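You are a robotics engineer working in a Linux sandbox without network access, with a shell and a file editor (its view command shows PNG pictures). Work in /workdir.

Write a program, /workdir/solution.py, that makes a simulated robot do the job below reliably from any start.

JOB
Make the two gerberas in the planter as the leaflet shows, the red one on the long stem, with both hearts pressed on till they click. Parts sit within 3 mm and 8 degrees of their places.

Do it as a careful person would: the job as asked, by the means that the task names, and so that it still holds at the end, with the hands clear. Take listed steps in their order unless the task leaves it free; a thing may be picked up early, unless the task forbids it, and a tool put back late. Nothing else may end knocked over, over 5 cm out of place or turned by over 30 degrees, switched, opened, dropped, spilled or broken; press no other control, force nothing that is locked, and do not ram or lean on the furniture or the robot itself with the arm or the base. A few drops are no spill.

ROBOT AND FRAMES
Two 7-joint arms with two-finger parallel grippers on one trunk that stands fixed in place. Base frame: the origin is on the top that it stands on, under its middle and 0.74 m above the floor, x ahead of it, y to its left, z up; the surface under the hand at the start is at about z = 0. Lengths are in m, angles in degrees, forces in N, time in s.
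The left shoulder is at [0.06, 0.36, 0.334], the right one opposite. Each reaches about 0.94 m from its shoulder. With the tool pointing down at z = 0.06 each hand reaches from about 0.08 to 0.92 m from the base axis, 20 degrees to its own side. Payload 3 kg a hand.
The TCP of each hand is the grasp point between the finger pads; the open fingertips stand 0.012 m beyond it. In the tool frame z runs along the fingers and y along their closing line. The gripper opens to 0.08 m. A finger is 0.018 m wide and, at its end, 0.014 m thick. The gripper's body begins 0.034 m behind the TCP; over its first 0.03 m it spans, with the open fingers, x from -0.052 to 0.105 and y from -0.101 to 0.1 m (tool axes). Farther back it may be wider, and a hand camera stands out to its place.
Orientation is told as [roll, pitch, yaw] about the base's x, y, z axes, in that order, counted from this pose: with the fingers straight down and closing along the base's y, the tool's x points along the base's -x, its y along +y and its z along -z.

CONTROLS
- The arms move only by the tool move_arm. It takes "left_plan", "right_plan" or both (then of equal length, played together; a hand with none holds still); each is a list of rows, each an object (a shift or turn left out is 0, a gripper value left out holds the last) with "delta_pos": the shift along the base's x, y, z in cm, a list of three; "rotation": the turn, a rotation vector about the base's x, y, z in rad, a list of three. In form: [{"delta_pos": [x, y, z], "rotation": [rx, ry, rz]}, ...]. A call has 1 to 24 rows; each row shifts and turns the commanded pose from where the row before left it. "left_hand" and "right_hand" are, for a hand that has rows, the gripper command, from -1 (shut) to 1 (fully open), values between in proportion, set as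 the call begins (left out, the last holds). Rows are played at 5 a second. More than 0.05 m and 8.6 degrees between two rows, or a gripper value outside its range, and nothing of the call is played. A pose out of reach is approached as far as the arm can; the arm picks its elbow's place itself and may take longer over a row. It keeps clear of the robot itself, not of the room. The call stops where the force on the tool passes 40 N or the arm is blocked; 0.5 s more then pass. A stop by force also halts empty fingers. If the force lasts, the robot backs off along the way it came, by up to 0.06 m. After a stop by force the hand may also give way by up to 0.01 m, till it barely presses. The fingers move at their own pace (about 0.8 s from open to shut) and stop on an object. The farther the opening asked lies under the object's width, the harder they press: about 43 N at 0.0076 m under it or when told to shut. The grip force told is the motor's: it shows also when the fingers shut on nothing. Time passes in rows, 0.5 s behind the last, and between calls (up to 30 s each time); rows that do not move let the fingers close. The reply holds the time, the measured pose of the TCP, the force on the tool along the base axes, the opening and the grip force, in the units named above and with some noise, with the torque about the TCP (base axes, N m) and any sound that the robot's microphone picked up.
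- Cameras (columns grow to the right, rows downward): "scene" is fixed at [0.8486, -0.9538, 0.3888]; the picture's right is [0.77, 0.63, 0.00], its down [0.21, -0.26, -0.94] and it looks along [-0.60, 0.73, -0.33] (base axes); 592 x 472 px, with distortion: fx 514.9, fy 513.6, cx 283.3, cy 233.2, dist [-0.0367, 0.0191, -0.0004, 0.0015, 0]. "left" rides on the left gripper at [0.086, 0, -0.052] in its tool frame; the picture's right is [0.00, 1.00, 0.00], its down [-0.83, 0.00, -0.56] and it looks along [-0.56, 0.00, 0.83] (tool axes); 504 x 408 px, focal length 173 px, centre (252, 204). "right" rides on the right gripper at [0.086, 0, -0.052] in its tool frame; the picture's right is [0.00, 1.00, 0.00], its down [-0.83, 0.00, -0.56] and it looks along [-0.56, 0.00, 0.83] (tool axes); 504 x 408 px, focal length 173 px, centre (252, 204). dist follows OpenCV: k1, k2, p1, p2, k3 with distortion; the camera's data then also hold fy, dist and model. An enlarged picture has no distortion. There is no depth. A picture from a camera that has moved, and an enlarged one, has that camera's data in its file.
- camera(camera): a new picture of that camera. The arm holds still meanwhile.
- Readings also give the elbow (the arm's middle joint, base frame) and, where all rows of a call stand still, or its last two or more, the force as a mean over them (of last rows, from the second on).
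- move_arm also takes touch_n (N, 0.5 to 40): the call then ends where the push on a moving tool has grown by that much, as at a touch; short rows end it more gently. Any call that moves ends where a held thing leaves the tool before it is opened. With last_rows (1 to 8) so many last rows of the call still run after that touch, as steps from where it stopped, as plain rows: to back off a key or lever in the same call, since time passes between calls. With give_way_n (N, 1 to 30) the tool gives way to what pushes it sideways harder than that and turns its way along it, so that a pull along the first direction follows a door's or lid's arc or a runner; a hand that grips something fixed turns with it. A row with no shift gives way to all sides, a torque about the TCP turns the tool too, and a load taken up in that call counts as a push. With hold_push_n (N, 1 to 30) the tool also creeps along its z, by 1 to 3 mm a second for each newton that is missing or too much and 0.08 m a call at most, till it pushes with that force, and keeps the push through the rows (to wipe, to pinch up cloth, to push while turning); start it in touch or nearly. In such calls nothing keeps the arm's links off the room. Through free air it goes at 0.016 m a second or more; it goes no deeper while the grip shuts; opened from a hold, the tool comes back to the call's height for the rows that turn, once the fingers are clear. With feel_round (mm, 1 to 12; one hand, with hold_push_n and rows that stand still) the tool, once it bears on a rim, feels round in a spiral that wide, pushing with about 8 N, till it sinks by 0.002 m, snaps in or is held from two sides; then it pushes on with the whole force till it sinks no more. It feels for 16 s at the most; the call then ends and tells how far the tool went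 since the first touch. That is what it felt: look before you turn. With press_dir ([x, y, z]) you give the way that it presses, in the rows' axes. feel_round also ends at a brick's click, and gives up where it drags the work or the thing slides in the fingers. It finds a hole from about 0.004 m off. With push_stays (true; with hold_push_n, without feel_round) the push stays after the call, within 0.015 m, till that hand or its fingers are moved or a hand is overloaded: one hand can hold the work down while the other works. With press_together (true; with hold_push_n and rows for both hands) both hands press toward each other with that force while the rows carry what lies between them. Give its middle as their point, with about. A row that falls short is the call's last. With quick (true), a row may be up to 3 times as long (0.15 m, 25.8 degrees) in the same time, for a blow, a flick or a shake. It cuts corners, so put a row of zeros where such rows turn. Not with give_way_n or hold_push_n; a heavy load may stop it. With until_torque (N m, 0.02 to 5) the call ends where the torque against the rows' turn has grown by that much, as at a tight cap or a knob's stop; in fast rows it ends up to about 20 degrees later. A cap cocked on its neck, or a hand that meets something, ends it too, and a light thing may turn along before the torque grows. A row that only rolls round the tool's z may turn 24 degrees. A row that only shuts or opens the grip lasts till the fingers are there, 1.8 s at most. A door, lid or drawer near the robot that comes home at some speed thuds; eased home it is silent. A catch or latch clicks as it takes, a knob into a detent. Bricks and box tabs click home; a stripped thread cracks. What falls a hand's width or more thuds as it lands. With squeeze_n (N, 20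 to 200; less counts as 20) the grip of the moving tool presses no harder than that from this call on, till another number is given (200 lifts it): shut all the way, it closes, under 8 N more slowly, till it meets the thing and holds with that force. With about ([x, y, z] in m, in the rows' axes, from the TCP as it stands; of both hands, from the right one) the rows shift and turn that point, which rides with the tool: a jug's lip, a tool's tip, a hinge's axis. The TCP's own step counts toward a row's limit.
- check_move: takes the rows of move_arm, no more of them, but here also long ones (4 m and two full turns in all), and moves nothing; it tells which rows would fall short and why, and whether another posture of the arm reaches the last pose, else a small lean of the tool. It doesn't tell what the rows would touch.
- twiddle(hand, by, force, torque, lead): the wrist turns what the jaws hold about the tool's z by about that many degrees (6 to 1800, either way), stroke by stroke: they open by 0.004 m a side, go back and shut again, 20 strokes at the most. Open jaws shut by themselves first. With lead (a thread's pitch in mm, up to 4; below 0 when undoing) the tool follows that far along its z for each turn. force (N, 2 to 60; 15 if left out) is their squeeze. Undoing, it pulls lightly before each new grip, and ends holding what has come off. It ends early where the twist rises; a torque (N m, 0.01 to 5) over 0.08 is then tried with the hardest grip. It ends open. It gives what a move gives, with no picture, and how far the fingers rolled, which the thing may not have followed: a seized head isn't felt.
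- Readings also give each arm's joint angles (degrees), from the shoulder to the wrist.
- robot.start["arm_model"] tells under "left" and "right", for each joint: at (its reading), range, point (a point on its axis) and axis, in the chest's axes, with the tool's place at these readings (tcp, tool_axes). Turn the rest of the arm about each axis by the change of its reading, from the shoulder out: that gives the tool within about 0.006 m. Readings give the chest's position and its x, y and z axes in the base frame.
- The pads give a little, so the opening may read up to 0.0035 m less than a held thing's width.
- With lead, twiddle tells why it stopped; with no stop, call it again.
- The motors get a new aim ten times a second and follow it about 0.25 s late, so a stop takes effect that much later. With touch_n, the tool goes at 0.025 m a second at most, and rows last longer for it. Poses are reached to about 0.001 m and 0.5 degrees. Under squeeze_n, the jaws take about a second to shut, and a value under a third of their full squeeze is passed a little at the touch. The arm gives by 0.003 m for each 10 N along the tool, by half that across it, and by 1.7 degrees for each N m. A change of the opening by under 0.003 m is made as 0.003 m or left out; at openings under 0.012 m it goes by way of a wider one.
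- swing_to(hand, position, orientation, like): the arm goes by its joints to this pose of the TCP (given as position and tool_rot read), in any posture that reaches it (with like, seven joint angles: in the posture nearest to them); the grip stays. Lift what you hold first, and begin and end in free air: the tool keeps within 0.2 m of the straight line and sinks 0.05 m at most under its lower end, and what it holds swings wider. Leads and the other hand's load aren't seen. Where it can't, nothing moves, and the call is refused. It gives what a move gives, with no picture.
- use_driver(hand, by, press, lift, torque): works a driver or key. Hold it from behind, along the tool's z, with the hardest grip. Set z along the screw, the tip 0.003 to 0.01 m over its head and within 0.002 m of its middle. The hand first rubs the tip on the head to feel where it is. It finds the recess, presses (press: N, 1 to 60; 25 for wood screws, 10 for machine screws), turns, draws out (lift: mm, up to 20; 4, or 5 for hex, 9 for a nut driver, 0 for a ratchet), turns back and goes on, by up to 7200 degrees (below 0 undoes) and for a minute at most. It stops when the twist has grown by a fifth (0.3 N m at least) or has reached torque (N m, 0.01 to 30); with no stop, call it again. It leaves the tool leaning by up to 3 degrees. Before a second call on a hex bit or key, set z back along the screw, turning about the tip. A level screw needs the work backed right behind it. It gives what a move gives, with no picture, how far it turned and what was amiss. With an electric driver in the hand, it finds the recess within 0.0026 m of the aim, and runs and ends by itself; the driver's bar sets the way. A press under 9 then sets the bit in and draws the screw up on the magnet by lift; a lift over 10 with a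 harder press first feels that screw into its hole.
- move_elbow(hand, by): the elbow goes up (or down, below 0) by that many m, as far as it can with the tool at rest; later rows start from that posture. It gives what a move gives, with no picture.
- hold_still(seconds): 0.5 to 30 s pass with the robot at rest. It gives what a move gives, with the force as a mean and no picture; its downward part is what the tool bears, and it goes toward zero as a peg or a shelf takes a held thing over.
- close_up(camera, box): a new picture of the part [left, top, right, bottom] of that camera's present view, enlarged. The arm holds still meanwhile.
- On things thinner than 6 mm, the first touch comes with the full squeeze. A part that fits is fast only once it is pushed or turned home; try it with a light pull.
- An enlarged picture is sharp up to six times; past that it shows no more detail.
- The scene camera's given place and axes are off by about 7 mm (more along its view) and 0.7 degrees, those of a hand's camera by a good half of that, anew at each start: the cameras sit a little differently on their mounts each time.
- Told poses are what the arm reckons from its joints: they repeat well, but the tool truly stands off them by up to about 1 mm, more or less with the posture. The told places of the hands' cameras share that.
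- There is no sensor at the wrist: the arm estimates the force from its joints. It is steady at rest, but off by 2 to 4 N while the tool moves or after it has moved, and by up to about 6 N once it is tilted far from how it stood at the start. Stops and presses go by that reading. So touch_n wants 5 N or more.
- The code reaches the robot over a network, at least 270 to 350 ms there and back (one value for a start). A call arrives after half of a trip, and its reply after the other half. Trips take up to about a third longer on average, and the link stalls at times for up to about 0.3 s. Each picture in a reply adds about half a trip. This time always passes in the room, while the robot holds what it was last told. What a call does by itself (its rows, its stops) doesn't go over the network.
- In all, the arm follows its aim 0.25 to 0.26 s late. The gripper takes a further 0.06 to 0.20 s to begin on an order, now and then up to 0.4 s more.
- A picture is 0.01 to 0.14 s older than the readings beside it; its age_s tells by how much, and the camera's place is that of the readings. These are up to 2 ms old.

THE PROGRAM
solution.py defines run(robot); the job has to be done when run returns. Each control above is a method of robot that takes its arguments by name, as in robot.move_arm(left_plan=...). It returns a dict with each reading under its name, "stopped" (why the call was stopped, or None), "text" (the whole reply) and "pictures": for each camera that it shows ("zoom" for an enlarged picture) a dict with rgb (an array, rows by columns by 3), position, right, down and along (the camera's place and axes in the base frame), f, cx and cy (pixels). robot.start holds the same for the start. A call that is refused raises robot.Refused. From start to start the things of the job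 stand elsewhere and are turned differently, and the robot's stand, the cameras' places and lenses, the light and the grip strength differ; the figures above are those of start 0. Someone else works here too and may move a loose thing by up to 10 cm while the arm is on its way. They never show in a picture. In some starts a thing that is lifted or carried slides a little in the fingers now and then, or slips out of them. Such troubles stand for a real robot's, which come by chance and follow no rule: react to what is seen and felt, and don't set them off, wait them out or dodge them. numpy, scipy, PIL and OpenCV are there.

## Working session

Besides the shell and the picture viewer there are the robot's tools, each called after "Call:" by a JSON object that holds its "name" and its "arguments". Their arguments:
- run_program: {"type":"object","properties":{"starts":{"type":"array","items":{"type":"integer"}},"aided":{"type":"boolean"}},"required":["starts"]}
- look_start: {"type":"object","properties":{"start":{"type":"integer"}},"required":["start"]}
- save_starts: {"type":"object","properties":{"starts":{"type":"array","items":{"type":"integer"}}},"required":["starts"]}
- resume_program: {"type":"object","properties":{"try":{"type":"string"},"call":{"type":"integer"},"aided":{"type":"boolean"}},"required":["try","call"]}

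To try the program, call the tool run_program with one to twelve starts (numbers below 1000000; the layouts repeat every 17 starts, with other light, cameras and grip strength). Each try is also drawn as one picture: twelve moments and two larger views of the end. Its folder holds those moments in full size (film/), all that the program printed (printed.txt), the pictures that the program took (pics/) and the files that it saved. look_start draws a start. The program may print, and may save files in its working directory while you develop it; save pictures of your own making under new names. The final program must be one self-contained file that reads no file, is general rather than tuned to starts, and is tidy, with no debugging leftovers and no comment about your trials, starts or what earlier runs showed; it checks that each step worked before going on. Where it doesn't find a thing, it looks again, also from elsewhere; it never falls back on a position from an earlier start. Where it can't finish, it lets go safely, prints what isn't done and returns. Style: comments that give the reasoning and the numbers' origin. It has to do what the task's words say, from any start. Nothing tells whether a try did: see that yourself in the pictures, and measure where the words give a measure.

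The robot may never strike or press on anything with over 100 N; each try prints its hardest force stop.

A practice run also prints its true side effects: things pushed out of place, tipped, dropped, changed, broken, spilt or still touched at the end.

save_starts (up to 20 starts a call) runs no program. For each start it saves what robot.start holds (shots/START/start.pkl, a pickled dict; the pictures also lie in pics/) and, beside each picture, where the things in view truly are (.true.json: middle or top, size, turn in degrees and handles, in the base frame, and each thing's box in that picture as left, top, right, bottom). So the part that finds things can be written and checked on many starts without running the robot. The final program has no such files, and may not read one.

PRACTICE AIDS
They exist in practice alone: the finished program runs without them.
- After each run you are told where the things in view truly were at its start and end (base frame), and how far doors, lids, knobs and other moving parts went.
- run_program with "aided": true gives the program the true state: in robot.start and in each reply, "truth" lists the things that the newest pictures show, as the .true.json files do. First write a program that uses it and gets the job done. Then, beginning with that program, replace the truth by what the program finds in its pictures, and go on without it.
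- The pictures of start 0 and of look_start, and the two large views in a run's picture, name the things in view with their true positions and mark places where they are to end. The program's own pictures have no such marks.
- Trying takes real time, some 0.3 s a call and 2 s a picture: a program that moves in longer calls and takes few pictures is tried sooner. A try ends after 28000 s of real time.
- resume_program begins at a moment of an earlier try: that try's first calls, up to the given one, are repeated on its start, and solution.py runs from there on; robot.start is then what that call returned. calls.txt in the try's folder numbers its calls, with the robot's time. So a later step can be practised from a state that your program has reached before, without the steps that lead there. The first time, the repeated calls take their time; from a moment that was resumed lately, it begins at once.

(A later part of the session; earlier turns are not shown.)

```bash
cd /workdir && sed -n 1,450p src/f_job.py
```

```text
# ---------------------------------------------------------------- routes

# held: where the part is to lie in the tool's axes. direct: whether it can then go straight to its flower.
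Grasp = namedtuple("Grasp", "worth hand held direct")

PLACING_PITCHES = (0, 0.25, 0.5)            # a lowered camera would see the held part too flat
FETCHING_PITCHES = PLACING_PITCHES + (-0.18, -0.35, 0.68, 0.85)     # beyond these the hand meets the table

# A part that lies askew, or up on the planter, can also be taken with the tool leaning more.
LEANS = FETCHING_PITCHES + (-0.5, -0.65, -0.8, -0.95, 1.05, 1.25)
SHAFT_PITCHES = (-1.57, -1.75, -1.35, -2.05, -1.05, 1.57, 1.75, 1.35)       # for a lying stem, the best first


def camera_side(axes):
    return np.cross(UP, axes[..., 1])


def wrong_way(held):
    """Whether a part is held so that no pitch of the tool sets it on its foot."""
    return abs(upright_pitch(held)) > (1 if held.kind in STEMS else np.pi / 2)


def pick_route(part, held, under=()):
    """First look, way in and grip; and a second look from where the camera is nearly above the part."""
    camera = np.linalg.norm(np.cross(CAMERA - held.point, held.axis))
    opening = min(held.width + 0.014 + 2 * abs(held.point[1]), JAWS)

    def places(axes):
        grip = part.point - axes @ held.point
        away = part.axis if part.kind in STEMS and part.axis[2] > 0.7 else -axes[..., 2]
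        if held.width < JAWS:
            return [grip + distance * away for distance in (0.1, 0.06, 0.03, 0)]
        # The jaws come down where the ring is narrower than they are, and slide on to it.
        off = grip - part.point
        off = 0.014 * unit(off - part.axis * dot(off, part.axis)[..., None])
        return [grip + off + distance * away for distance in (0.1, 0.05, 0)] + [grip]

    def aside(axes):
        return places(axes)[-1] + 0.04 * UP - (camera - 0.025) * camera_side(axes)

    def near_edge(axes):
        return part.point - min(part.kind.height - 0.002, 0.02) * UP + part.kind.width / 2 * camera_side(axes)

    # However the part lies, the hand has to come from above and keep its fingertips off the table.
    axes = tipped(part.axis) @ tool_axes(YAWS, upright_pitch(held))
    tips = places(axes)[-1][:, 2] + 0.012 * axes[:, 2, 2] - abs(axes[:, 2, :2]) @ [0.009, opening / 2 + 0.014]
    # The part may lie close to others without harm, as it only rises from among them.
    load = [(x, y, z, radius - 0.02) for x, y, z, radius in held.balls() if part.kind not in STEMS]
    scene = dict(load=load, skip=[part, *under], opening=opening)
    looks = (aside, near_edge) if part.stands() else ()
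    return Route(axes[(axes[:, 2, 2] < -0.3) & (tips > 0.001)], places, scene, *looks)


def laying_route(held, spot):
    """The way down to a spot of the table, with the part as nearly upright as may be; or else lying flat."""
    pitch = upright_pitch(held)
    if held.kind in STEMS or wrong_way(held):
        pitch -= np.sign(pitch) * (np.pi / 2 if held.kind in STEMS else np.pi)
    pitch = np.clip(pitch, min(FETCHING_PITCHES), max(FETCHING_PITCHES))
    up = tool_axes(0, pitch)[2]
    lowest = min(held.point @ up, held.foot() @ up - held.kind.radius * np.linalg.norm(np.cross(held.axis, up)))

    def places(axes):
        return [spot - level(axes @ held.middle()) + (height - lowest) * UP for height in (0.08, 0.01, 0)]

    return Route(tool_axes(YAWS, pitch), places, dict(load=held.balls(), opening=min(held.width + 0.014, JAWS)))


def passing_route(part, held, distances):
    """The way of either hand to a part that is passed from one to the other in free air."""
    def places(axes):
        return [part.point - axes @ held.point - distance * axes[..., 2] for distance in distances]

    return Route(tipped(part.axis) @ tool_axes(YAWS[::6], upright_pitch(held)), places, dict(opening=JAWS))


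def place_route(held, mouth, depth, skip):
    """First look, way down and seat for a held part whose foot goes in at the mouth; and a second look."""
    camera = CAMERA - held.foot()
    above, beside = camera @ held.axis, np.linalg.norm(np.cross(camera, held.axis))

    def past_the_part(axes, height, least):
        back = ((held.kind.radius + 0.012) * (height + above) - beside * height) / above
        return mouth - axes @ held.foot() + height * UP - max(back, least) * camera_side(axes)

    def places(axes):
        first = past_the_part(axes, 0.04 if held.kind in STEMS else 0.09, 0)
        return [first] + [mouth - axes @ held.foot() + height * UP for height in (0.06, 0.01, -depth)]

    def aside(axes):
        return past_the_part(axes, 0.03, beside - 0.025)

    scene = dict(load=held.balls(), skip=skip, opening=held.kind.width + 0.012)
    return Route(tool_axes(YAWS, upright_pitch(held)), places, scene, aside)


def ease(room, hand, route):
    """The gap with which a hand can follow a route; beyond 2 cm it makes no difference."""
    return min(max([way.gap for way in postures(room, hand, route)], default=-1), 0.02)


# ---------------------------------------------------------------- the two arms at the table

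class Bench:
    """Getting about, and knowing where things are."""

    def __init__(self, robot):
        readings = {key: value for key, value in robot.start.items() if key.startswith(("left_", "right_"))}
        left, right = self.hands = [Hand(robot, name, readings) for name in ("left", "right")]
        left.other, right.other = right, left
        self.room = Room()
        self.flowers = ([], [])     # the parts fitted, from the stem up: yellow flower, red flower
        self.sockets = None
        self.table = None           # an outline within which there surely is table
        self.resting = set()
        self.charts = []            # the last views from above
        self.lost_at = None         # where the working hand was when something last went missing

    def loose(self, kind=None):
        fitted = self.flowers[0] + self.flowers[1]
        return [part for part in self.room.parts if part not in fitted and kind in (None, part.kind)]

    def wanted(self, kind):
        """How many parts of a kind must be lying about."""
        used = self.flowers[0] + self.flowers[1] + [hand.held for hand in self.hands if hand.held]
        return sum(step.count(kind) for step in STEPS) - sum(part.kind is kind for part in used)

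    def follow(self, hand, goals):
        """Swing to the first of some postures that has a free way; where the arm strays from it, find a new one."""
        for goal in goals:
            for _ in range(6):
                way = joint_path(self.room, hand, goal, load=hand.load())
                if way is None:
                    break
                self.resting.discard(hand)
                if hand.swing(way):
                    return True
        return False

    def withdraw(self, hand):
        """Leave the other arm room to turn."""
        if hand not in self.resting and in_its_sweep(hand, hand.q):
            q = high_stations(hand.arm, [hand.q[6]])
            q = q[~in_its_sweep(hand, q) & (gaps(self.room, hand, q, load=hand.load(), other_q=hand.other.q) > AMPLE)]
            self.follow(hand, q[np.argsort(np.linalg.norm(q - hand.q, axis=1))][:3])

    def rest(self, hand, keep_clear):
        """Have an arm wait where it leaves the other one these postures."""
        best = max([gap for _, gap in rest_postures(self.room, hand, keep_clear)[:1]], default=0)
        if hand not in self.resting or arms_apart(hand, hand.q, keep_clear).min() < min(best, 0.045) - 0.005:
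            self.withdraw(hand.other)
            if self.follow(hand, [q for q, _ in rest_postures(self.room, hand, keep_clear)[:4]]):
                self.resting.add(hand)
        return hand in self.resting

    def travel(self, hand, q):
        """Bring a hand to the first of some postures, with the other arm out of the way of them all."""
        for _ in range(2):
            if self.rest(hand.other, q) and self.follow(hand, q[:1]):
                return
            self.rest(hand, hand.other.q[None])
        raise Trouble(f"no free way for the {hand.name} arm")

    def approach(self, hand, route):
        """Go to a route's first place in the best posture. Returns the tool's axes."""
        for _ in range(6):
            way = next(iter(postures(self.room, hand, route)), None)
            if way is None:
                break
            hand.bound_for = route.places(way.axes)[-1], way.axes
            try:
                self.travel(hand, way.q)
                if hand.can_go(*route.places(way.axes)[1:]):
                    return way.axes
            except Slipped:
                raise
            except Trouble as trouble:
                print(trouble)
            hand.shun()
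        raise Trouble(f"the {hand.name} hand has no room there")

    # ------------------------------------------------------------ looking round

    def survey(self):
        """Find the leaflet, which tells where the wall is; then all the rest; then set the cameras up."""
        views = {hand: [hand.seen_through(hand.lens)] for hand in self.hands}
        pairs = []
        for spin, lift in ((0, 0.1), (1.0, 0.08), (-2.0, -0.08)):
            for hand in self.hands:
                if spin:
                    hand.go(hand.tcp, turn(2, spin) @ hand.axes, wary=True)
                    views[hand].append(hand.look())
                hand.go(hand.tcp + lift * (UP + 0.5 * unit(level(hand.arm.shoulder - hand.tcp))))
                views[hand].append(hand.look())
                pairs.append(views[hand][-2:])
            self.room.leaflet = find_leaflet(pairs)
            if self.room.leaflet:
                break
        else:
            raise Trouble("the leaflet was not found")
        # Until the things are found, keep above the tallest of them.
        self.room.floor = LONG_STEM.height + 0.02
        for _ in range(3):
            overviews = self.take_stock()
            self.room.floor = 0.0
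            for hand in [hand for hand in self.hands if not hand.calibrated]:
                try:
                    self.calibrate(hand)
                except Trouble as trouble:
                    print(trouble)
                # Once its camera is set up, the pictures that a hand has taken place everything to about 2 mm.
                for view in views[hand] + [view for seer, view in overviews if seer is hand]:
                    view.eye, view.axes = hand.seated(view.eye, view.axes)
            if all(hand.calibrated for hand in self.hands):
                break
        pairs += [(views[hand][-1], view) for hand, view in overviews]
        self.room.leaflet = find_leaflet(pairs) or self.room.leaflet
        self.sockets = self.room.planter = self.room.block = None
        self.read([view for _, view in overviews], [Part(part.kind, part.point, sure=False) for part in self.loose()])
        if self.sockets is None:
            self.take_stock()
        # Nothing has fallen yet, so every part faces up.
        for part in self.room.parts:
            part.sure = True
        middle, back, half = self.room.leaflet
        self.table = cv2.convexHull(np.float32([place[:2] for place in (
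            [part.point for part in self.room.parts] + [hand.arm.shoulder for hand in self.hands]
            + [middle + side * half * np.cross(UP, back) for side in (-1, 1)])]))

    def take_stock(self):
        """Look down from high above, from more and more places until nothing is missing."""
        self.lost_at = min((hand.tcp for hand in self.hands), key=lambda tcp: tcp[2])
        places, overviews, before = GRID[::10, ::10].reshape(-1, 3), [], self.loose()
        places = places[work_area(self.room, places) & (places[:, 0] > 0) & (abs(places[:, 1]) < 0.65)]
        for inward in (0.7, 0.1, 1.3):
            for hand in self.hands:
                self.withdraw(hand)
            free = [hand for hand in self.hands if not hand.held]
            for hand in free:
                side = np.sign(hand.arm.shoulder[1])
                goals = [held_high(-side * (inward + more)) for more in (0, 0.2, -0.2, 0.5, -0.5)]
                if self.follow(hand, [q for q in goals if gaps(self.room, hand, q, other_q=hand.other.q) > AMPLE]):
                    self.resting.add(hand)
            overviews += [(hand, hand.look_closely(places)) for hand in free if hand in self.resting]
            if overviews and self.read([view for _, view in overviews], before):
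                break
        if self.sockets is None:
            raise Trouble("the planter was not found")
        return overviews

    def read(self, views, before):
        """Place all things by some views, given the parts that lay about before. Tells whether all were found."""
        room, before = self.room, list(before)
        self.charts = charts = [Chart(view, room) for view in views]
        complete = self.find_planter(charts)
        if self.sockets is None:
            return False
        room.parts = self.flowers[0] + self.flowers[1]
        for chart in charts:
            chart.cover(box_corners(room.planter, PLANTER + [0.008, 0.008, 0]))
        block = find_box(charts, "wood", 0.02, BLOCK[:2], room.block)
        if block:
            room.block = (block[0] + BLOCK[2] * UP, block[1])
            room.parts += find_stems(charts, room.block, [kind for kind in STEMS if self.wanted(kind)])
            for chart in charts:
                chart.cover(box_corners(room.block, BLOCK + [0.008, 0.008, 0]))
        if self.table is not None:
            # A part is moved by 0.1 m at most, or falls near the hand; what shows farther off is something else.
            near = apart(GRID, self.lost_at) < FALL
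            for old in before:
                near |= apart(GRID, old.point) < 0.16
            for chart in charts:
                chart.free &= near
        # Large rings come before small ones, for which a half hidden one could be taken.
        for kind in KINDS[2:]:
            for chart in charts:
                for part in room.parts:
                    chart.cover(part.corners())
            room.parts += find_discs(charts, kind, self.wanted(kind))
        complete &= room.block is not None and all(len(self.loose(kind)) == self.wanted(kind) for kind in KINDS)
        # From above, a ring that is upside down looks the same; what was known of it holds only if it has not moved.
        for part in self.loose():
            same = [old for old in before
                    if old.kind is part.kind and old.sure and apart(old.middle(), part.middle()) < 0.006]
            part.sure = part.kind in STEMS
            if same:
                room.parts[room.parts.index(part)] = same[0]
                before.remove(same[0])
        for old in before:
            if len(self.loose(old.kind)) < self.wanted(old.kind):
                room.parts.append(Part(old.kind, old.point, old.axis, sure=False))
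        return complete

    def find_planter(self, charts):
        """Place the sockets and the flowers in them: by the felt, or by the large rings once these hide it."""
        heads = [(flower[2], find_discs(charts, flower[2].kind, 1, flower[2].foot()[2]))
                 for flower in self.flowers if len(flower) > 2]
        if heads:
            shifts = [level(found[0].point - ring.point) for ring, found in heads if found]
            if not shifts:
                return False
            sockets = [self.sockets[0] + shifts[0], self.sockets[1] + shifts[-1]]
        else:
            box = find_box(charts, "green", PLANTER[2], FELT, self.room.planter)
            if box is None:
                return False
            # The planter is the same from both sides; seen from the robot, the red flower is to be on the left.
            to_red = np.cross(UP, box[0]) if self.sockets is None else self.sockets[1] - self.sockets[0]
            half = SOCKET_PITCH / 2 * heading(box[1]) * np.sign(heading(box[1]) @ to_red)
            sockets = [box[0] + side * half + PLANTER[2] * UP for side in (-1, 1)]
        # What has been measured from close by is better than this, unless the planter has moved.
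        if self.sockets is None or apart(np.array(sockets), self.sockets).max() > 0.008:
            for socket, flower in zip(sockets, self.flowers):
                for part in flower:
                    part.point = level(socket) + part.point[2] * UP
            x, y, _ = sockets[1] - sockets[0]
            self.sockets, self.room.planter = sockets, (np.mean(sockets, axis=0), np.arctan2(y, x))
        return True

    def calibrate(self, hand):
        """Find how the camera sits on the hand (off by some 4 mm and 0.4 degrees), from views of a hub.

        Turning the wrist shows the shift; views from several places with the same turn show the tilt."""
        def stations(ring, lift):
            offsets = ((0, 0, -0.23), (0.05, 0.06, -0.15), (0, 0, -0.07), (-0.07, 0, -0.07), (-0.04, -0.06, -0.15))
            return Route(tool_axes(YAWS), lambda axes: [ring.point + axes @ offset + lift * UP for offset in offsets],
                         dict(opening=JAWS))

        # Any hub will do that faces up: on the table, or else on a flower.
        rings = [part for part in self.room.parts if part.kind not in STEMS + (HEART,)
                 and not any(part in flower[:-1] for flower in self.flowers)]
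        options = [(way.worth - 0.15 * lift - 0.05 * (ring not in self.loose()), way, ring, lift)
                   for ring in rings for lift in (0, 0.05, 0.11)
                   for way in postures(self.room, hand, stations(ring, lift))[:1]]
        if not options:
            raise Trouble(f"no ring for setting up the {hand.name} camera")
        _, way, ring, lift = max(options, key=lambda option: option[0])
        hand.shunned.append(hand.arm.frames(way.q[-1])[6])
        rolls = np.tile(way.q[0], (24, 1))
        rolls[:, 6] = np.linspace(hand.arm.low[6] + 0.1, hand.arm.high[6] - 0.1, 24)
        rolls = rolls[gaps(self.room, hand, rolls, opening=JAWS) > 0.02]
        rolls = [rolls[np.argmax(np.cos(rolls[:, 6] - way.q[0, 6] - by))] for by in (2.1, -2.1) if len(rolls)]
        sightings = []
        for k, q in enumerate(rolls + list(way.q)):
            if k <= len(rolls):
                self.travel(hand, np.vstack([q, way.q]))
            else:
                hand.go(hand.arm.frames(q)[6][0])
            view = hand.look_at(ring.point, 0.04)
            ray, match = HUB_OUTLINE.sight(view, ring.point, UP, 0.025)
            if match < 0.4:
                raise Lost(f"the {ring.kind.name} is not where it was")
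            sightings.append((view.eye, view.axes, ray @ view.axes))

        def misses(x):
            seat = Rotation.from_rotvec(x[3:6]).as_matrix()
            return np.ravel([np.cross(axes @ seat @ ray, x[6:] - eye - axes @ x[:3]) for eye, axes, ray in sightings])

        def misfit(x):
            # The scales are the doubts: of a sighting, of the seat as the robot's data give it, of the arm's height.
            return np.r_[misses(x) / 0.0002, x[:3] / 0.003, x[3:6] / 0.005, (x[8] - ring.point[2]) / 0.0005]

        fit = least_squares(misfit, np.r_[np.zeros(6), ring.point], x_scale=0.001)
        if abs(misses(fit.x)).max() > 0.0007:
            raise Lost(f"the views for setting up the {hand.name} camera disagree")
        hand.mount, hand.calibrated, hand.shunned = fit.x[:6], True, []

    def measure(self, hand, route, axes, outline, point, name):
        """Where a thing is, from the route's first look and, if there is room, from the second."""
        aside = route.aside(axes)
        q, free = hand.arm.track(hand.q, np.linspace(hand.tcp, aside, 4) - hand.tcp)
        gap = gaps(self.room, hand, q, other_q=hand.other.q, low=True, **route.scene).min()
        clear = free.min() > PLAY and gap > 0.008
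        eyes, rays, height = [], [], point[2]
        for reach in (0.015, 0.004):
            view = hand.look_at(point, reach + 0.025)
            ray, match = outline.sight(view, point, UP, reach)
            if match < 0.35:
                raise Lost(f"the {name} is not where it was")
            eyes, rays = eyes + [view.eye], rays + [ray]
            point, miss = meeting_point(eyes, rays, height, 0.0007)
            if len(rays) == 2 or not clear or not hand.can_go(aside):
                break
            hand.go(aside, wary=True)
        # The tool's readings alone make them miss by up to 0.9 mm.
        if miss > 0.0012:
            raise Lost(f"two views of the {name} disagree")
        return point

    def viewpoints(self, hand, place):
        """Three postures from which the camera sees a place plainly and from well apart, and what they are worth."""
        def station(out, above):
            offset = [out, 0, -above] - CAMERA
            return Route(tool_axes(YAWS[::3]), lambda axes: [place + axes @ offset], dict(opening=JAWS))

        ways = [way for offset in ((0.13, 0.25), (0.2, 0.22), (0.15, 0.35), (0.03, 0.33))
                for way in postures(self.room, hand, station(*offset))]
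        if not ways:
            return 0, []
        eyes = np.array([hand.arm.frames(way.q[0])[6][0] + way.axes @ CAMERA for way in ways])
        patch = place + 0.005 * UP + 0.015 * circle(5)
        lines = patch[:, None] + (eyes[:, None] - patch)[:, :, None] * np.linspace(0.02, 0.7, 50)[:, None]
        plain = (self.room.distance(lines).min(-1) > 0.002).mean(-1)
        worth, sights, chosen = 1 + plain + 15 * np.array([way.worth for way in ways]), unit(eyes - place), []
        for _ in range(3):
            best = worth.argmax()
            chosen.append((worth[best], ways[best].q))
            worth = worth * np.minimum(np.linalg.norm(sights - sights[best], axis=1) / 0.7, 1)
        return sum(worth for worth, _ in chosen), [q for _, q in chosen]

    def look_round(self, place, reach):
        """Enlarged views of all within reach of a place, from three sides."""
        options = {hand: self.viewpoints(hand, place) for hand in self.hands}
        hand = max(self.hands, key=lambda hand: options[hand][0] + 0.1 * (hand not in self.resting) + hand.calibrated)
        stations, views = options[hand][1], []
        hand.grip(JAWS)
        for q in sorted(stations, key=lambda q: q[0, 6]):
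            try:
                self.travel(hand, q)
                views.append(hand.look_at(place, reach))
            except Trouble as trouble:
                print(trouble)
        return views

    def examine(self, kind, place):
        """Find how a part lies near a place, if it is there; one that shows far out or faintly gets a second look."""
        for reach in (0.05, 0.015):
            views = self.look_round(place, reach + max(kind.radius, kind.height / 2))
            if len(views) < 2:
                return
            score, part = Search(views, kind, self.room).best(place, reach)
            if score < 0.9:
                return
            if score > 1.3 and apart(part.middle(), place) < 0.03:
                break
            place = part.middle()
        # Green on green, a part on the felt has only its edges and its pattern to show.
        if score > (0.9 if kind.colour == "green" and self.room.ground(place) == PLANTER[2] else 1.15):
            self.room.parts.append(part)

    def account_for_parts(self):
        """Look closely at the parts that have moved, and for those that are missing."""
        for part in self.loose():
            if not part.sure:
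                self.room.parts.remove(part)
                self.examine(part.kind, part.middle())
        for kind in KINDS:
            if len(self.loose(kind)) < self.wanted(kind):
```

```bash
cd /workdir && sed -n 450,905p src/f_job.py
```

```text
            if len(self.loose(kind)) < self.wanted(kind):
                for place in hiding_places(self.charts, kind, self.room, self.lost_at):
                    if len(self.loose(kind)) < self.wanted(kind):
                        self.examine(kind, place)
            if len(self.loose(kind)) < self.wanted(kind):
                raise Impasse(f"the {kind.name} was not found")


# ---------------------------------------------------------------- the job

class Job(Bench):
    """Taking the parts and fitting them."""

    def __init__(self, robot):
        super().__init__(robot)
        self.holes = {}             # where each stem stood in the block
        self.undone = []

    def destination(self, kind, flower, room):
        """Where a part's foot goes in, how deep, and what it is meant to touch there."""
        if kind in STEMS:
            return self.sockets[flower], SOCKET_DEPTH, [room.planter]
        tip = self.sockets[flower] + (STEMS[flower].height - SOCKET_DEPTH) * UP
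        rings = [step[flower] for step in STEPS].index(kind) - 1
        own = [part for part in room.parts if apart(part.point, tip) < 0.01]
        if self.flowers[flower]:
            tip = self.flowers[flower][0].point
        return tip, PIN - rings * SEPAL.height, own

    def in_bloom(self):
        """The room as it will be with both flowers standing."""
        room = Room()
        room.leaflet, room.planter, room.block = self.room.leaflet, self.room.planter, self.room.block
        room.parts = [part for part in self.loose() if part.kind not in STEMS]
        for socket, stem in zip(self.sockets, STEMS):
            tip = socket + (stem.height - SOCKET_DEPTH) * UP
            room.parts += [Part(stem, tip), Part(LARGE_RED, tip - 0.019 * UP), Part(SMALL_RED, tip - 0.008 * UP)]
        return room

    def supports(self, part):
        """The planter or the block, if a part lies on top of it."""
        return [box for box in (self.room.planter, self.room.block) if box and part.middle()[2] > box[0][2]
                and part.kind not in STEMS and abs(part.axis[2]) > 0.97]

    def choose(self, room, part, flower=None):
        """The best grasp with which the part goes straight to its flower; else one to fetch it to a better place."""
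        direct, fetch, placing = [], [], []
        for shift in (0, 0.021, -0.021):
            for pitch in FETCHING_PITCHES:
                for hand in self.hands:
                    # An upright tool grips best, and a hand that is at work already saves a change of arms.
                    cost = 0.008 * abs(pitch) + 0.15 * abs(shift) + 0.0005 * (hand in self.resting)
                    held = as_gripped(part.kind, pitch, shift)
                    taking = ease(room, hand, pick_route(part, held))
                    fetch.append(Grasp(taking - cost, hand, held, False))
                    if flower is not None and pitch in PLACING_PITCHES and not shift:
                        fitting = ease(room, hand, place_route(held, *self.destination(part.kind, flower, room)))
                        direct.append(Grasp(min(taking, fitting) - cost, hand, held, True))
                        placing.append(fitting - cost)
                if max(grasp.worth for grasp in direct or fetch) > 0.018 - 0.008 * abs(pitch):
                    break
            if part.kind in STEMS or max(grasp.worth for grasp in fetch) > 0.012:
                break
        best, fetch = (max(grasps, key=lambda grasp: grasp.worth) for grasps in (direct or fetch, fetch))
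        return best if part.kind in STEMS or best.worth > min(fetch.worth, max(placing, default=1)) - 0.005 else fetch

    def choose_fallen(self, part):
        """The best grasp for a part that lies anyhow. The less the tool leans, the surer its grip;
        and a part that is taken from its top needn't be turned over."""
        kind = part.kind
        if kind not in STEMS:
            grips = [(0.003 * abs(lean) + cost, grip(kind, lean))
                     for lean in LEANS for cost, grip in ((0, by_the_hub), (0.002, upside_down))]
        else:
            grips = [(0.0003 * rank, by_the_shaft(kind, pitch)) for rank, pitch in enumerate(SHAFT_PITCHES)]
            grips += [(0.003 * abs(pitch), as_gripped(kind, pitch)) for pitch in FETCHING_PITCHES if part.axis[2] > 0.7]
        routes = [(cost, held, pick_route(part, held, self.supports(part))) for cost, held in grips]
        return max((Grasp(min(ease(self.room, hand, route), 0.01) - cost, hand, held, False)
                    for cost, held, route in routes for hand in self.hands), key=lambda grasp: grasp.worth)

    def pick(self, part, grasp):
        hand, kind, route = grasp.hand, part.kind, pick_route(part, grasp.held, self.supports(part))
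        if not hand.calibrated:
            self.calibrate(hand)
        hand.grip(route.scene["opening"])
        axes = self.approach(hand, route)
        # A fallen part has just been measured from three sides, and is taken as it was found.
        if part.stands():
            part.point = self.measure(hand, route, axes, outline_of(kind), part.point, kind.name)
        first, _, near, grip = route.places(axes)
        try:
            hand.go(near, axes, wary=True)
            hand.go(grip, wary=True)
            hand.settle(grip)
            self.close_on(hand, part, grasp.held.width)
        except Trouble as trouble:
            part.sure = False
            hand.grip(route.scene["opening"])
            hand.go(hand.tcp + first - grip)
            raise Lost(str(trouble)) from None
        self.room.parts.remove(part)
        if kind in STEMS and part.stands():
            self.holes[kind] = level(part.point) + BLOCK[2] * UP
        hand.go(first)
        if kind in STEMS and not wrong_way(hand.held):
            hand.remeasure()

    @staticmethod
    def close_on(hand, part, width):
        """Close the fingers on a part, watching how it shifts. Where that can't be seen, it counts as held askew."""
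        held = Part(part.kind, (part.point - hand.tcp) @ hand.axes, part.axis @ hand.axes)
        before = hand.sighted(held, held.axis) if part.stands() else None
        hand.grip(0)
        if hand.opening < 0.75 * width - 0.002:
            raise Trouble(f"the fingers missed the {part.kind.name}")
        # Seen this flat, an outline's small errors count for more; they drop out of the part's later shifts.
        hand.bias = held.point - (before or held).point
        held.point[1], held.width = 0, hand.opening
        after = before and np.linalg.norm(hand.bias) < 0.004 and hand.holds(width) and hand.sighted(held, held.axis)
        if after:
            held.point = after.point + hand.bias
        hand.held, hand.askew = held, not after

    def lower(self, hand, mouth, depth):
        """Thread the held part and bring it to bear on its seat."""
        kind, foot = hand.held.kind, hand.held.foot()
        # The chamfers catch it from 1.9 mm off; where it lands on the rim, a step to each side is tried.
        for along, beside in ((0, 0), (0.002, 0), (-0.002, 0), (0, 0.002), (0, -0.002)):
            hand.settle(mouth + 0.003 * UP + along * camera_side(hand.axes) + beside * hand.axes[:, 1], foot)
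            # Heights are known to about 2 mm, and the arm gives by 2 mm under a few newtons.
            bears = hand.push(-(0.007 + depth) * UP, 7) or hand.push(-0.003 * UP, 7)
            short = hand.carried().foot()[2] - mouth[2] + depth
            if short < depth - 0.004:
                break
            hand.rise(0.005)
        if bears and short < (HEART_TRAVEL + 0.001 if kind is HEART else 0.003):
            return
        hand.rise(depth - short + 0.03)
        if not bears:
            raise Lost(f"there was nothing under the {kind.name}")
        hand.askew = True
        raise Trouble(f"the {kind.name} stopped {1000 * short:.0f} mm short of its seat")

    def press_home(self, hand, mouth):
        """Press the held heart down, in steps of some 7 N, until it clicks. That takes under 20 N."""
        start = hand.force[2]
        while not hand.clicked() and hand.force[2] - start < 26 and hand.strain[2] > -0.02:
            if hand.push(level(mouth - hand.carried().foot()) - 0.004 * UP, 15) and not hand.strain.any():
                break
        hand.rise(0.0005)

    def thread(self, hand, flower, route):
        """Carry the held part to its flower and put it on its seat."""
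        kind, fitted = hand.held.kind, self.flowers[flower]
        mouth, depth, _ = self.destination(kind, flower, self.room)
        axes = self.approach(hand, route)
        if kind in STEMS:
            mouth = self.sockets[flower] = self.measure(hand, route, axes, SOCKET_OUTLINE, mouth, "socket")
        else:
            mouth = fitted[0].point = self.measure(hand, route, axes, pin_outline(len(fitted) - 1), mouth, "stem's tip")
        hand.go(mouth + 0.03 * UP - axes @ hand.held.foot(), axes)
        hand.remeasure()
        if abs(upright_pitch(hand.held) - np.arcsin(axes[2, 0])) > np.radians(2):
            raise Trouble(f"the {kind.name} has swung in the fingers")
        self.lower(hand, mouth, depth)
        if kind is HEART:
            self.press_home(hand, mouth)
        # The stem has 1 degree of play in its socket and stays as it is left, so it is set upright again.
        hand.go(hand.tcp + level(mouth - hand.carried().foot()))

    def shows(self, hand, part, flower):
        """Whether a flower looks as it should with this part on it. The ring below may pass for a missing one."""
        fitted = self.flowers[flower]
        tip, view = (fitted + [part])[0].point, hand.look_at(part.point, 0.035)
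        outline, point = (HEART_OUTLINE, part.point) if part.kind is HEART else (pin_outline(len(fitted)), tip)
        return outline.sight(view, point, UP, 0.005)[1] > 0.3

    def feel_for(self, hand, part, held):
        """Close the fingers where a part has its seat, and tell whether it is there. A heart is then pressed home."""
        grip, there = part.point + HEART_TRAVEL * (part.kind is HEART) * UP - hand.axes @ held.point, False
        hand.go(grip + 0.04 * UP)
        try:
            hand.go(grip, wary=True)
            hand.grip(0)
            there = hand.holds(part.kind.width)
            if there and part.kind is HEART:
                hand.held = held
                self.press_home(hand, part.point)
        except Trouble as trouble:
            print(trouble)
        hand.let_go(part.kind.width + 0.012)
        hand.rise(0.09)
        return there

    def place(self, hand, flower, route):
        """Fit the held part, and see that it sits. One that slips out over its flower may well drop on to its seat."""
        kind, held = hand.held.kind, as_gripped(hand.held.kind, upright_pitch(hand.held))
        hand.sounds, slipped = "", False
        try:
            self.thread(hand, flower, route)
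        except Slipped as slip:
            if apart(hand.tcp, self.sockets[flower]) > 0.1:
                raise
            print(slip)
            slipped = True
        hand.let_go(route.scene["opening"])
        hand.rise(0.09)
        mouth, depth, skip = self.destination(kind, flower, self.room)
        part = Part(kind, mouth + (kind.height - depth) * UP)
        if slipped:
            self.approach(hand, place_route(held, mouth, depth, skip))
        if not self.shows(hand, part, flower) or slipped and not self.feel_for(hand, part, held):
            raise Slipped(f"the {kind.name} is not on its seat")
        self.flowers[flower].append(part)
        self.room.parts.append(part)
        if kind is HEART and not hand.clicked():
            self.undone.append(f"no click was heard from the {COLOURS[flower]} flower's heart")
            self.feel_for(hand, part, held)
            if hand.clicked():
                self.undone.pop()

    def free_spot(self, hand):
        """A bare place on the table that this hand reaches, and from which its part can go straight to its flower."""
        room, kind = self.in_bloom(), hand.held.kind
        flower = next(k for k in (0, 1) if kind in [step[k] for step in STEPS[len(self.flowers[k]):]])
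        room.parts += self.loose(SHORT_STEM) + self.loose(LONG_STEM)
        grid = GRID[::17, ::17].reshape(-1, 3)
        grid = grid[[cv2.pointPolygonTest(self.table, (x, y), True) > 0.02 for x, y, _ in grid]]
        plinths = [to_plinth(grid, either.arm.shoulder) for either in self.hands]
        free = np.minimum.reduce([room.distance(grid + 0.01 * UP), *plinths])
        target = self.destination(kind, flower, room)
        placing = place_route(as_gripped(kind, 0), *target)
        placer = max(self.hands, key=lambda either: ease(room, either, placing) + 0.002 * (either is hand))
        # Room of more than 8 cm is no better; then the nearer place wins, unless the arms have to fold up tight there.
        worth = (np.minimum(free - kind.radius, 0.08) - 0.05 * (apart(grid, hand.tcp) + apart(grid, target[0]))
                 + 0.3 * np.minimum(grid[:, 0], 0.22))
        best, spot = SCANT, None
        for i in np.argsort(-worth):
            if best < 0.02 and free[i] > kind.radius + 0.015:
                gap = ease(room, placer, pick_route(Part(kind, grid[i] + kind.height * UP), as_gripped(kind, 0)))
                if gap > best:
                    gap = min(gap, ease(self.room, hand, laying_route(hand.held, grid[i])))
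                if gap > best:
                    best, spot = gap, grid[i]
        if spot is None:
            raise Trouble(f"no place to lay the {kind.name} down")
        return spot

    def lay_down(self, hand):
        """Put the held part on a free spot of the table."""
        kind, route = hand.held.kind, laying_route(hand.held, self.free_spot(hand))
        axes = self.approach(hand, route)
        first, near, _ = route.places(axes)
        hand.go(near, axes, wary=True)
        hand.push(-0.015 * UP, 6)
        hand.go(hand.tcp)
        part = hand.carried()
        if kind not in STEMS:
            part = Part(kind, level(part.middle()) + kind.height * UP)
        part.sure = kind not in STEMS and hand.carried().axis[2] > 0.98
        self.room.parts.append(part)
        hand.let_go(route.scene["opening"])
        hand.go(first)

    def meeting(self, giver, held):
        """Postures for the two hands, facing each other with their fingers crosswise, to pass a part; or None."""
        def fingerless(hand, q):
            middles, radii, link = hand.arm.balls(q)
            return middles[link < 7], radii[link < 7]

        taker, best, found = giver.other, 0.012, None
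        toward = unit(taker.arm.shoulder - giver.arm.shoulder)
        for x, z in ((0.4, 0.45), (0.3, 0.6), (0.3, 0.42), (0.42, 0.6), (0.22, 0.7), (0.33, 0.75), (0.2, 0.55)):
            for lean in ((0, 0, 0), (0, 0, 0.7), (0.6, 0, 0), (-0.6, 0, 0), (0, 0, -0.5), (0, 0, 1.7), (0, 0, -1.7)):
                part = Part(held.kind, (x, 0, z), unit(toward + lean))
                ours, theirs = (postures(self.room, hand, passing_route(part, grip, distances))
                                for hand, grip, distances in ((giver, giver.held, [0]), (taker, held, [0.1, 0.05, 0])))
                pairs = [(one, two) for one in ours for two in theirs
                         if abs(one.axes[:, 1] @ two.axes[:, 1]) < 0.1 or held.kind in STEMS]
                for one, two in sorted(pairs, key=lambda pair: -pair[0].worth - pair[1].worth)[:40]:
                    between = between_balls(*fingerless(giver, one.q[0]), *fingerless(taker, two.q[-1]))
                    gap = min(one.gap, two.gap, between.min())
                    if gap > best:
                        best, found = gap, (one, two)
                if best > 0.025:
                    return found
        return found

    def hand_over(self, giver):
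        """Pass a part that is held the wrong way up to the other hand, top first. Tells whether it could."""
        taker, kind = giver.other, giver.held.kind
        # The two arms' reckonings differ by up to 2 mm, so the part is taken like a fallen one.
        held = by_the_hub(kind, 0)
        # A giver that leans by over 40 degrees is in the way.
        ways = self.meeting(giver, held) if kind in STEMS or abs(upright_pitch(giver.held)) > 2.4 else None
        if ways is None:
            return False
        taker.grip(kind.width + 0.014)
        self.travel(giver, ways[0].q)
        axes = ways[1].axes
        giver.go(giver.arm.frames(ways[0].q[0])[6][0], ways[0].axes)
        if not self.follow(taker, ways[1].q[:1]):
            raise Trouble(f"no free way for the {taker.name} arm")
        grip = giver.carried().point - axes @ held.point
        try:
            taker.go(grip - 0.025 * axes[:, 2], axes)
            taker.go(grip, wary=True)
            taker.grip(0)
            if not taker.holds(kind.width):
                raise Trouble(f"the {taker.name} hand missed the {kind.name}")
            giver.let_go(min(giver.held.width + 0.02, JAWS))
            taker.held, taker.askew = held, True
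        finally:
            if not taker.held:
                taker.grip(kind.width + 0.014)
            taker.go(grip - (0.14 if kind in STEMS else 0.1) * axes[:, 2])
        return True

    def put_back(self, hand):
        """Stand the held stem in its hole in the block again."""
        kind = hand.held.kind
        route = place_route(hand.held, self.holes[kind], BLOCK[2], [self.room.block])
        axes = self.approach(hand, route)
        hand.go(route.places(axes)[-2], axes, wary=True)
        hand.push(-(BLOCK[2] + 0.013) * UP, 6)
        hand.go(hand.tcp)
        self.room.parts.append(Part(kind, level(hand.carried().point) + kind.height * UP))
        hand.let_go(route.scene["opening"])
        hand.rise(0.09)

    def set_aside(self, hand):
        """Be rid of a part that can't be fitted as it is held, so that it can be taken anew."""
        held = hand.held
        if wrong_way(held) and self.hand_over(hand):
            if held.kind in STEMS:
                hand.other.remeasure()
            else:
                self.lay_down(hand.other)
        elif held.kind in self.holes and not wrong_way(held):
            self.put_back(hand)
        else:
            self.lay_down(hand)

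    def awkward(self):
        """A part that has to be moved before the work goes on, and a grasp for it; or None."""
        # A fallen part may lie on others, so it comes first.
        for part in sorted(self.loose(), key=lambda part: -part.middle()[2]):
            if not part.stands():
                grasp = self.choose_fallen(part)
                if grasp.worth > -0.1:
                    return part, grasp
        # Before the first stem is set, so do those that the standing flowers would make hard to get at.
        for part in self.loose() if not self.flowers[0] else ():
            if part.kind not in STEMS and part.stands():
                later = self.choose(self.in_bloom(), part).worth
                if later < 0.008:
                    grasp = self.choose(self.room, part)
                    if grasp.worth > max(later + 0.004, -0.01):
                        return part, grasp
        return None

    def advance(self, kind, flower):
        """One move towards fitting the next part of a flower."""
        hand = next((hand for hand in self.hands if hand.held), None)
        if hand is None:
            self.account_for_parts()
            options = [(part, self.choose(self.room, part, flower)) for part in self.loose(kind) if part.stands()]
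            best = max(options, key=lambda option: option[1].worth + 0.1 * option[1].direct, default=(None, None))
            part, grasp = self.awkward() or best
            if part is None:
                raise Impasse(f"the {kind.name} lies where no hand can take it")
            self.pick(part, grasp)
            hand = grasp.hand
            if not grasp.direct:
                return self.set_aside(hand)
        # Beyond these pitches the camera would see too little. A stem's lean can be measured, a ring's can't.
        upright = (-0.3 if kind in STEMS else -0.1) < upright_pitch(hand.held) < 0.8
        if hand.held.kind is kind and upright and (kind in STEMS or not hand.askew):
            route = place_route(hand.held, *self.destination(kind, flower, self.room))
            if ease(self.room, hand, route) > 0:
                return self.place(hand, flower, route)
        self.set_aside(hand)

    def fit(self, kind, flower):
        """Keep at a step until it is done, looking round anew whenever something has got lost."""
        before, lost, troubles = len(self.flowers[flower]), False, []
        for _ in range(25):
            try:
                if lost:
                    self.take_stock()
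                lost = False
                self.advance(kind, flower)
            except Trouble as trouble:
                print(trouble)
                troubles.append(type(trouble))
                lost = lost or isinstance(trouble, Lost)
                # A slip is no fault of the posture.
                for hand in self.hands if not isinstance(trouble, Slipped) else ():
                    hand.shun()
            if len(self.flowers[flower]) > before:
                for hand in self.hands:
                    hand.shunned, hand.bound_for = [], None
                return
            if len(troubles) == 12 or troubles.count(Impasse) == 3:
                break
        raise Trouble(f"the {kind.name} could not be fitted")

    def work(self):
        self.survey()
        for step in STEPS:
            for flower, kind in enumerate(step):
                self.fit(kind, flower)

    def leave(self):
        """Put down what is still held, and raise both arms clear of the work."""
        for hand in sorted(self.hands, key=lambda hand: not hand.held):
            try:
                if hand.held:
                    hand.shunned = []
                    self.set_aside(hand)
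            except Trouble as trouble:
                print(trouble)
            try:
                if hand.held:
                    # With no better place, it is let go straight below, where it first touches.
                    hand.push(-hand.carried().foot()[2] * UP, 6)
                    hand.go(hand.tcp)
                    hand.let_go(0.05)
                    hand.rise(0.06)
                if self.room.leaflet:
                    self.rest(hand, hand.other.q[None])
            except Trouble as trouble:
                print(trouble)

    def report(self):
        undone = list(self.undone)
        for flower, parts in enumerate(self.flowers):
            missing = [step[flower].name for step in STEPS[len(parts):]]
            if missing:
                undone.append(f"the {COLOURS[flower]} flower lacks its " + ", ".join(missing))
        print("Not done: " + "; ".join(undone) if undone else "Both gerberas are made.")


def run(robot):
    job = Job(robot)
    # Whatever ends the work, the hands still let go and clear off.
    for stage in (job.work, job.leave):
        try:
            stage()
        except Exception as trouble:
            print(trouble)
    job.report()
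```

```bash
cd /workdir && cp -r src src_bak7 && grep -n "SOCKET_PITCH" src/*.py && cat w9.py && cat z3.py && ls runs | tail -3 && ls runs/037* | head
```

```text
src/e_find.py:8:SOCKET_PITCH, HOLE_PITCH = 0.119, 0.1       # of the planter and of the block
src/f_job.py:311:            half = SOCKET_PITCH / 2 * heading(box[1]) * np.sign(heading(box[1]) @ to_red)
from mock import *
for n in map(int,sys.argv[1:]):
    j=Job(Mock(n)); room_from_truth(j,truth(n)); out=[]
    for k,step in enumerate(STEPS):
        for f,kind in enumerate(step):
            part,g=max([(p,j.choose(j.room,p,f)) for p in j.loose(kind)],key=lambda o:o[1].worth+.1*o[1].direct)
            pl=max(ease(j.room,h,place_route(as_gripped(kind,p),*j.destination(kind,f,j.room))) for h in j.hands for p in (0,.25,.5))
            out.append('%s%s%.0f/%.0f'%(g.hand.name[0],'' if g.direct else '*',1000*g.worth,1000*pl))
            j.room.parts.remove(part); mouth,depth,_=j.destination(kind,f,j.room); q=Part(kind,mouth+(kind.height-depth)*UP); j.flowers[f].append(q); j.room.parts.append(q)
    print(n,' '.join(out),flush=True)
from mock import *
import re,glob
j=Job(Mock(4)); H={h.name:h for h in j.hands}
def own(h,q):
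    b,r,k=h.arm.balls(np.radians(q)*h.arm.sign,.034); o=[]
    for hi in (k>=5,k==4):
        d=np.linalg.norm(b[hi][:,None]-b[k<=1],axis=-1)-r[hi][:,None]-r[k<=1]; i,m=np.unravel_index(d.argmin(),d.shape); o+=[round(1000*d.min()),np.flatnonzero(hi)[i],m]
    rod=to_rod(b,level(h.arm.shoulder),h.arm.shoulder,0)-r
    return o+[round(1000*rod[k>=5].min()),round(1000*rod[k==4].min()),round(1000*(to_guard(b,h.arm.shoulder)-r)[k==4].min()),round(1000*(to_guard(b,h.arm.shoulder)-r)[k>=5].min())]
S=set(); ok=[]
for f in glob.glob('runs/03[2-7]*/log.txt'):
    for l in open(f):
        m=re.match(r'REFUSED.*moved (\w+) \[.*?\] \[(.*?)\]',l)
        if m:
            q=np.array(m.group(2).split(),float)
            if q[3]>150: print('REF',m.group(1),q,*own(H[m.group(1)],q))
        m=re.match(r'\d+ \S+ (swing_to|move_arm) (\w+) .* q=(\[.*?\])',l)
        if m:
            q=np.array(eval(m.group(3)))
            if q[3]>160 and tuple(q[:6]) not in S: S.add(tuple(q[:6])); ok.append((own(H[m.group(2)],q),m.group(1),m.group(2),q))
for key in (0,3,6,7,8):
    print()
    for o in sorted(ok,key=lambda o:o[0][key])[:5]: print(key,o[1],o[2],o[3],*o[0])
037_start145
037_start146
037_start147
runs/037_start136:
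calls.txt
cases.pkl
film
film.png
log.txt
pics
printed.txt
search417.pkl
solution.py
```

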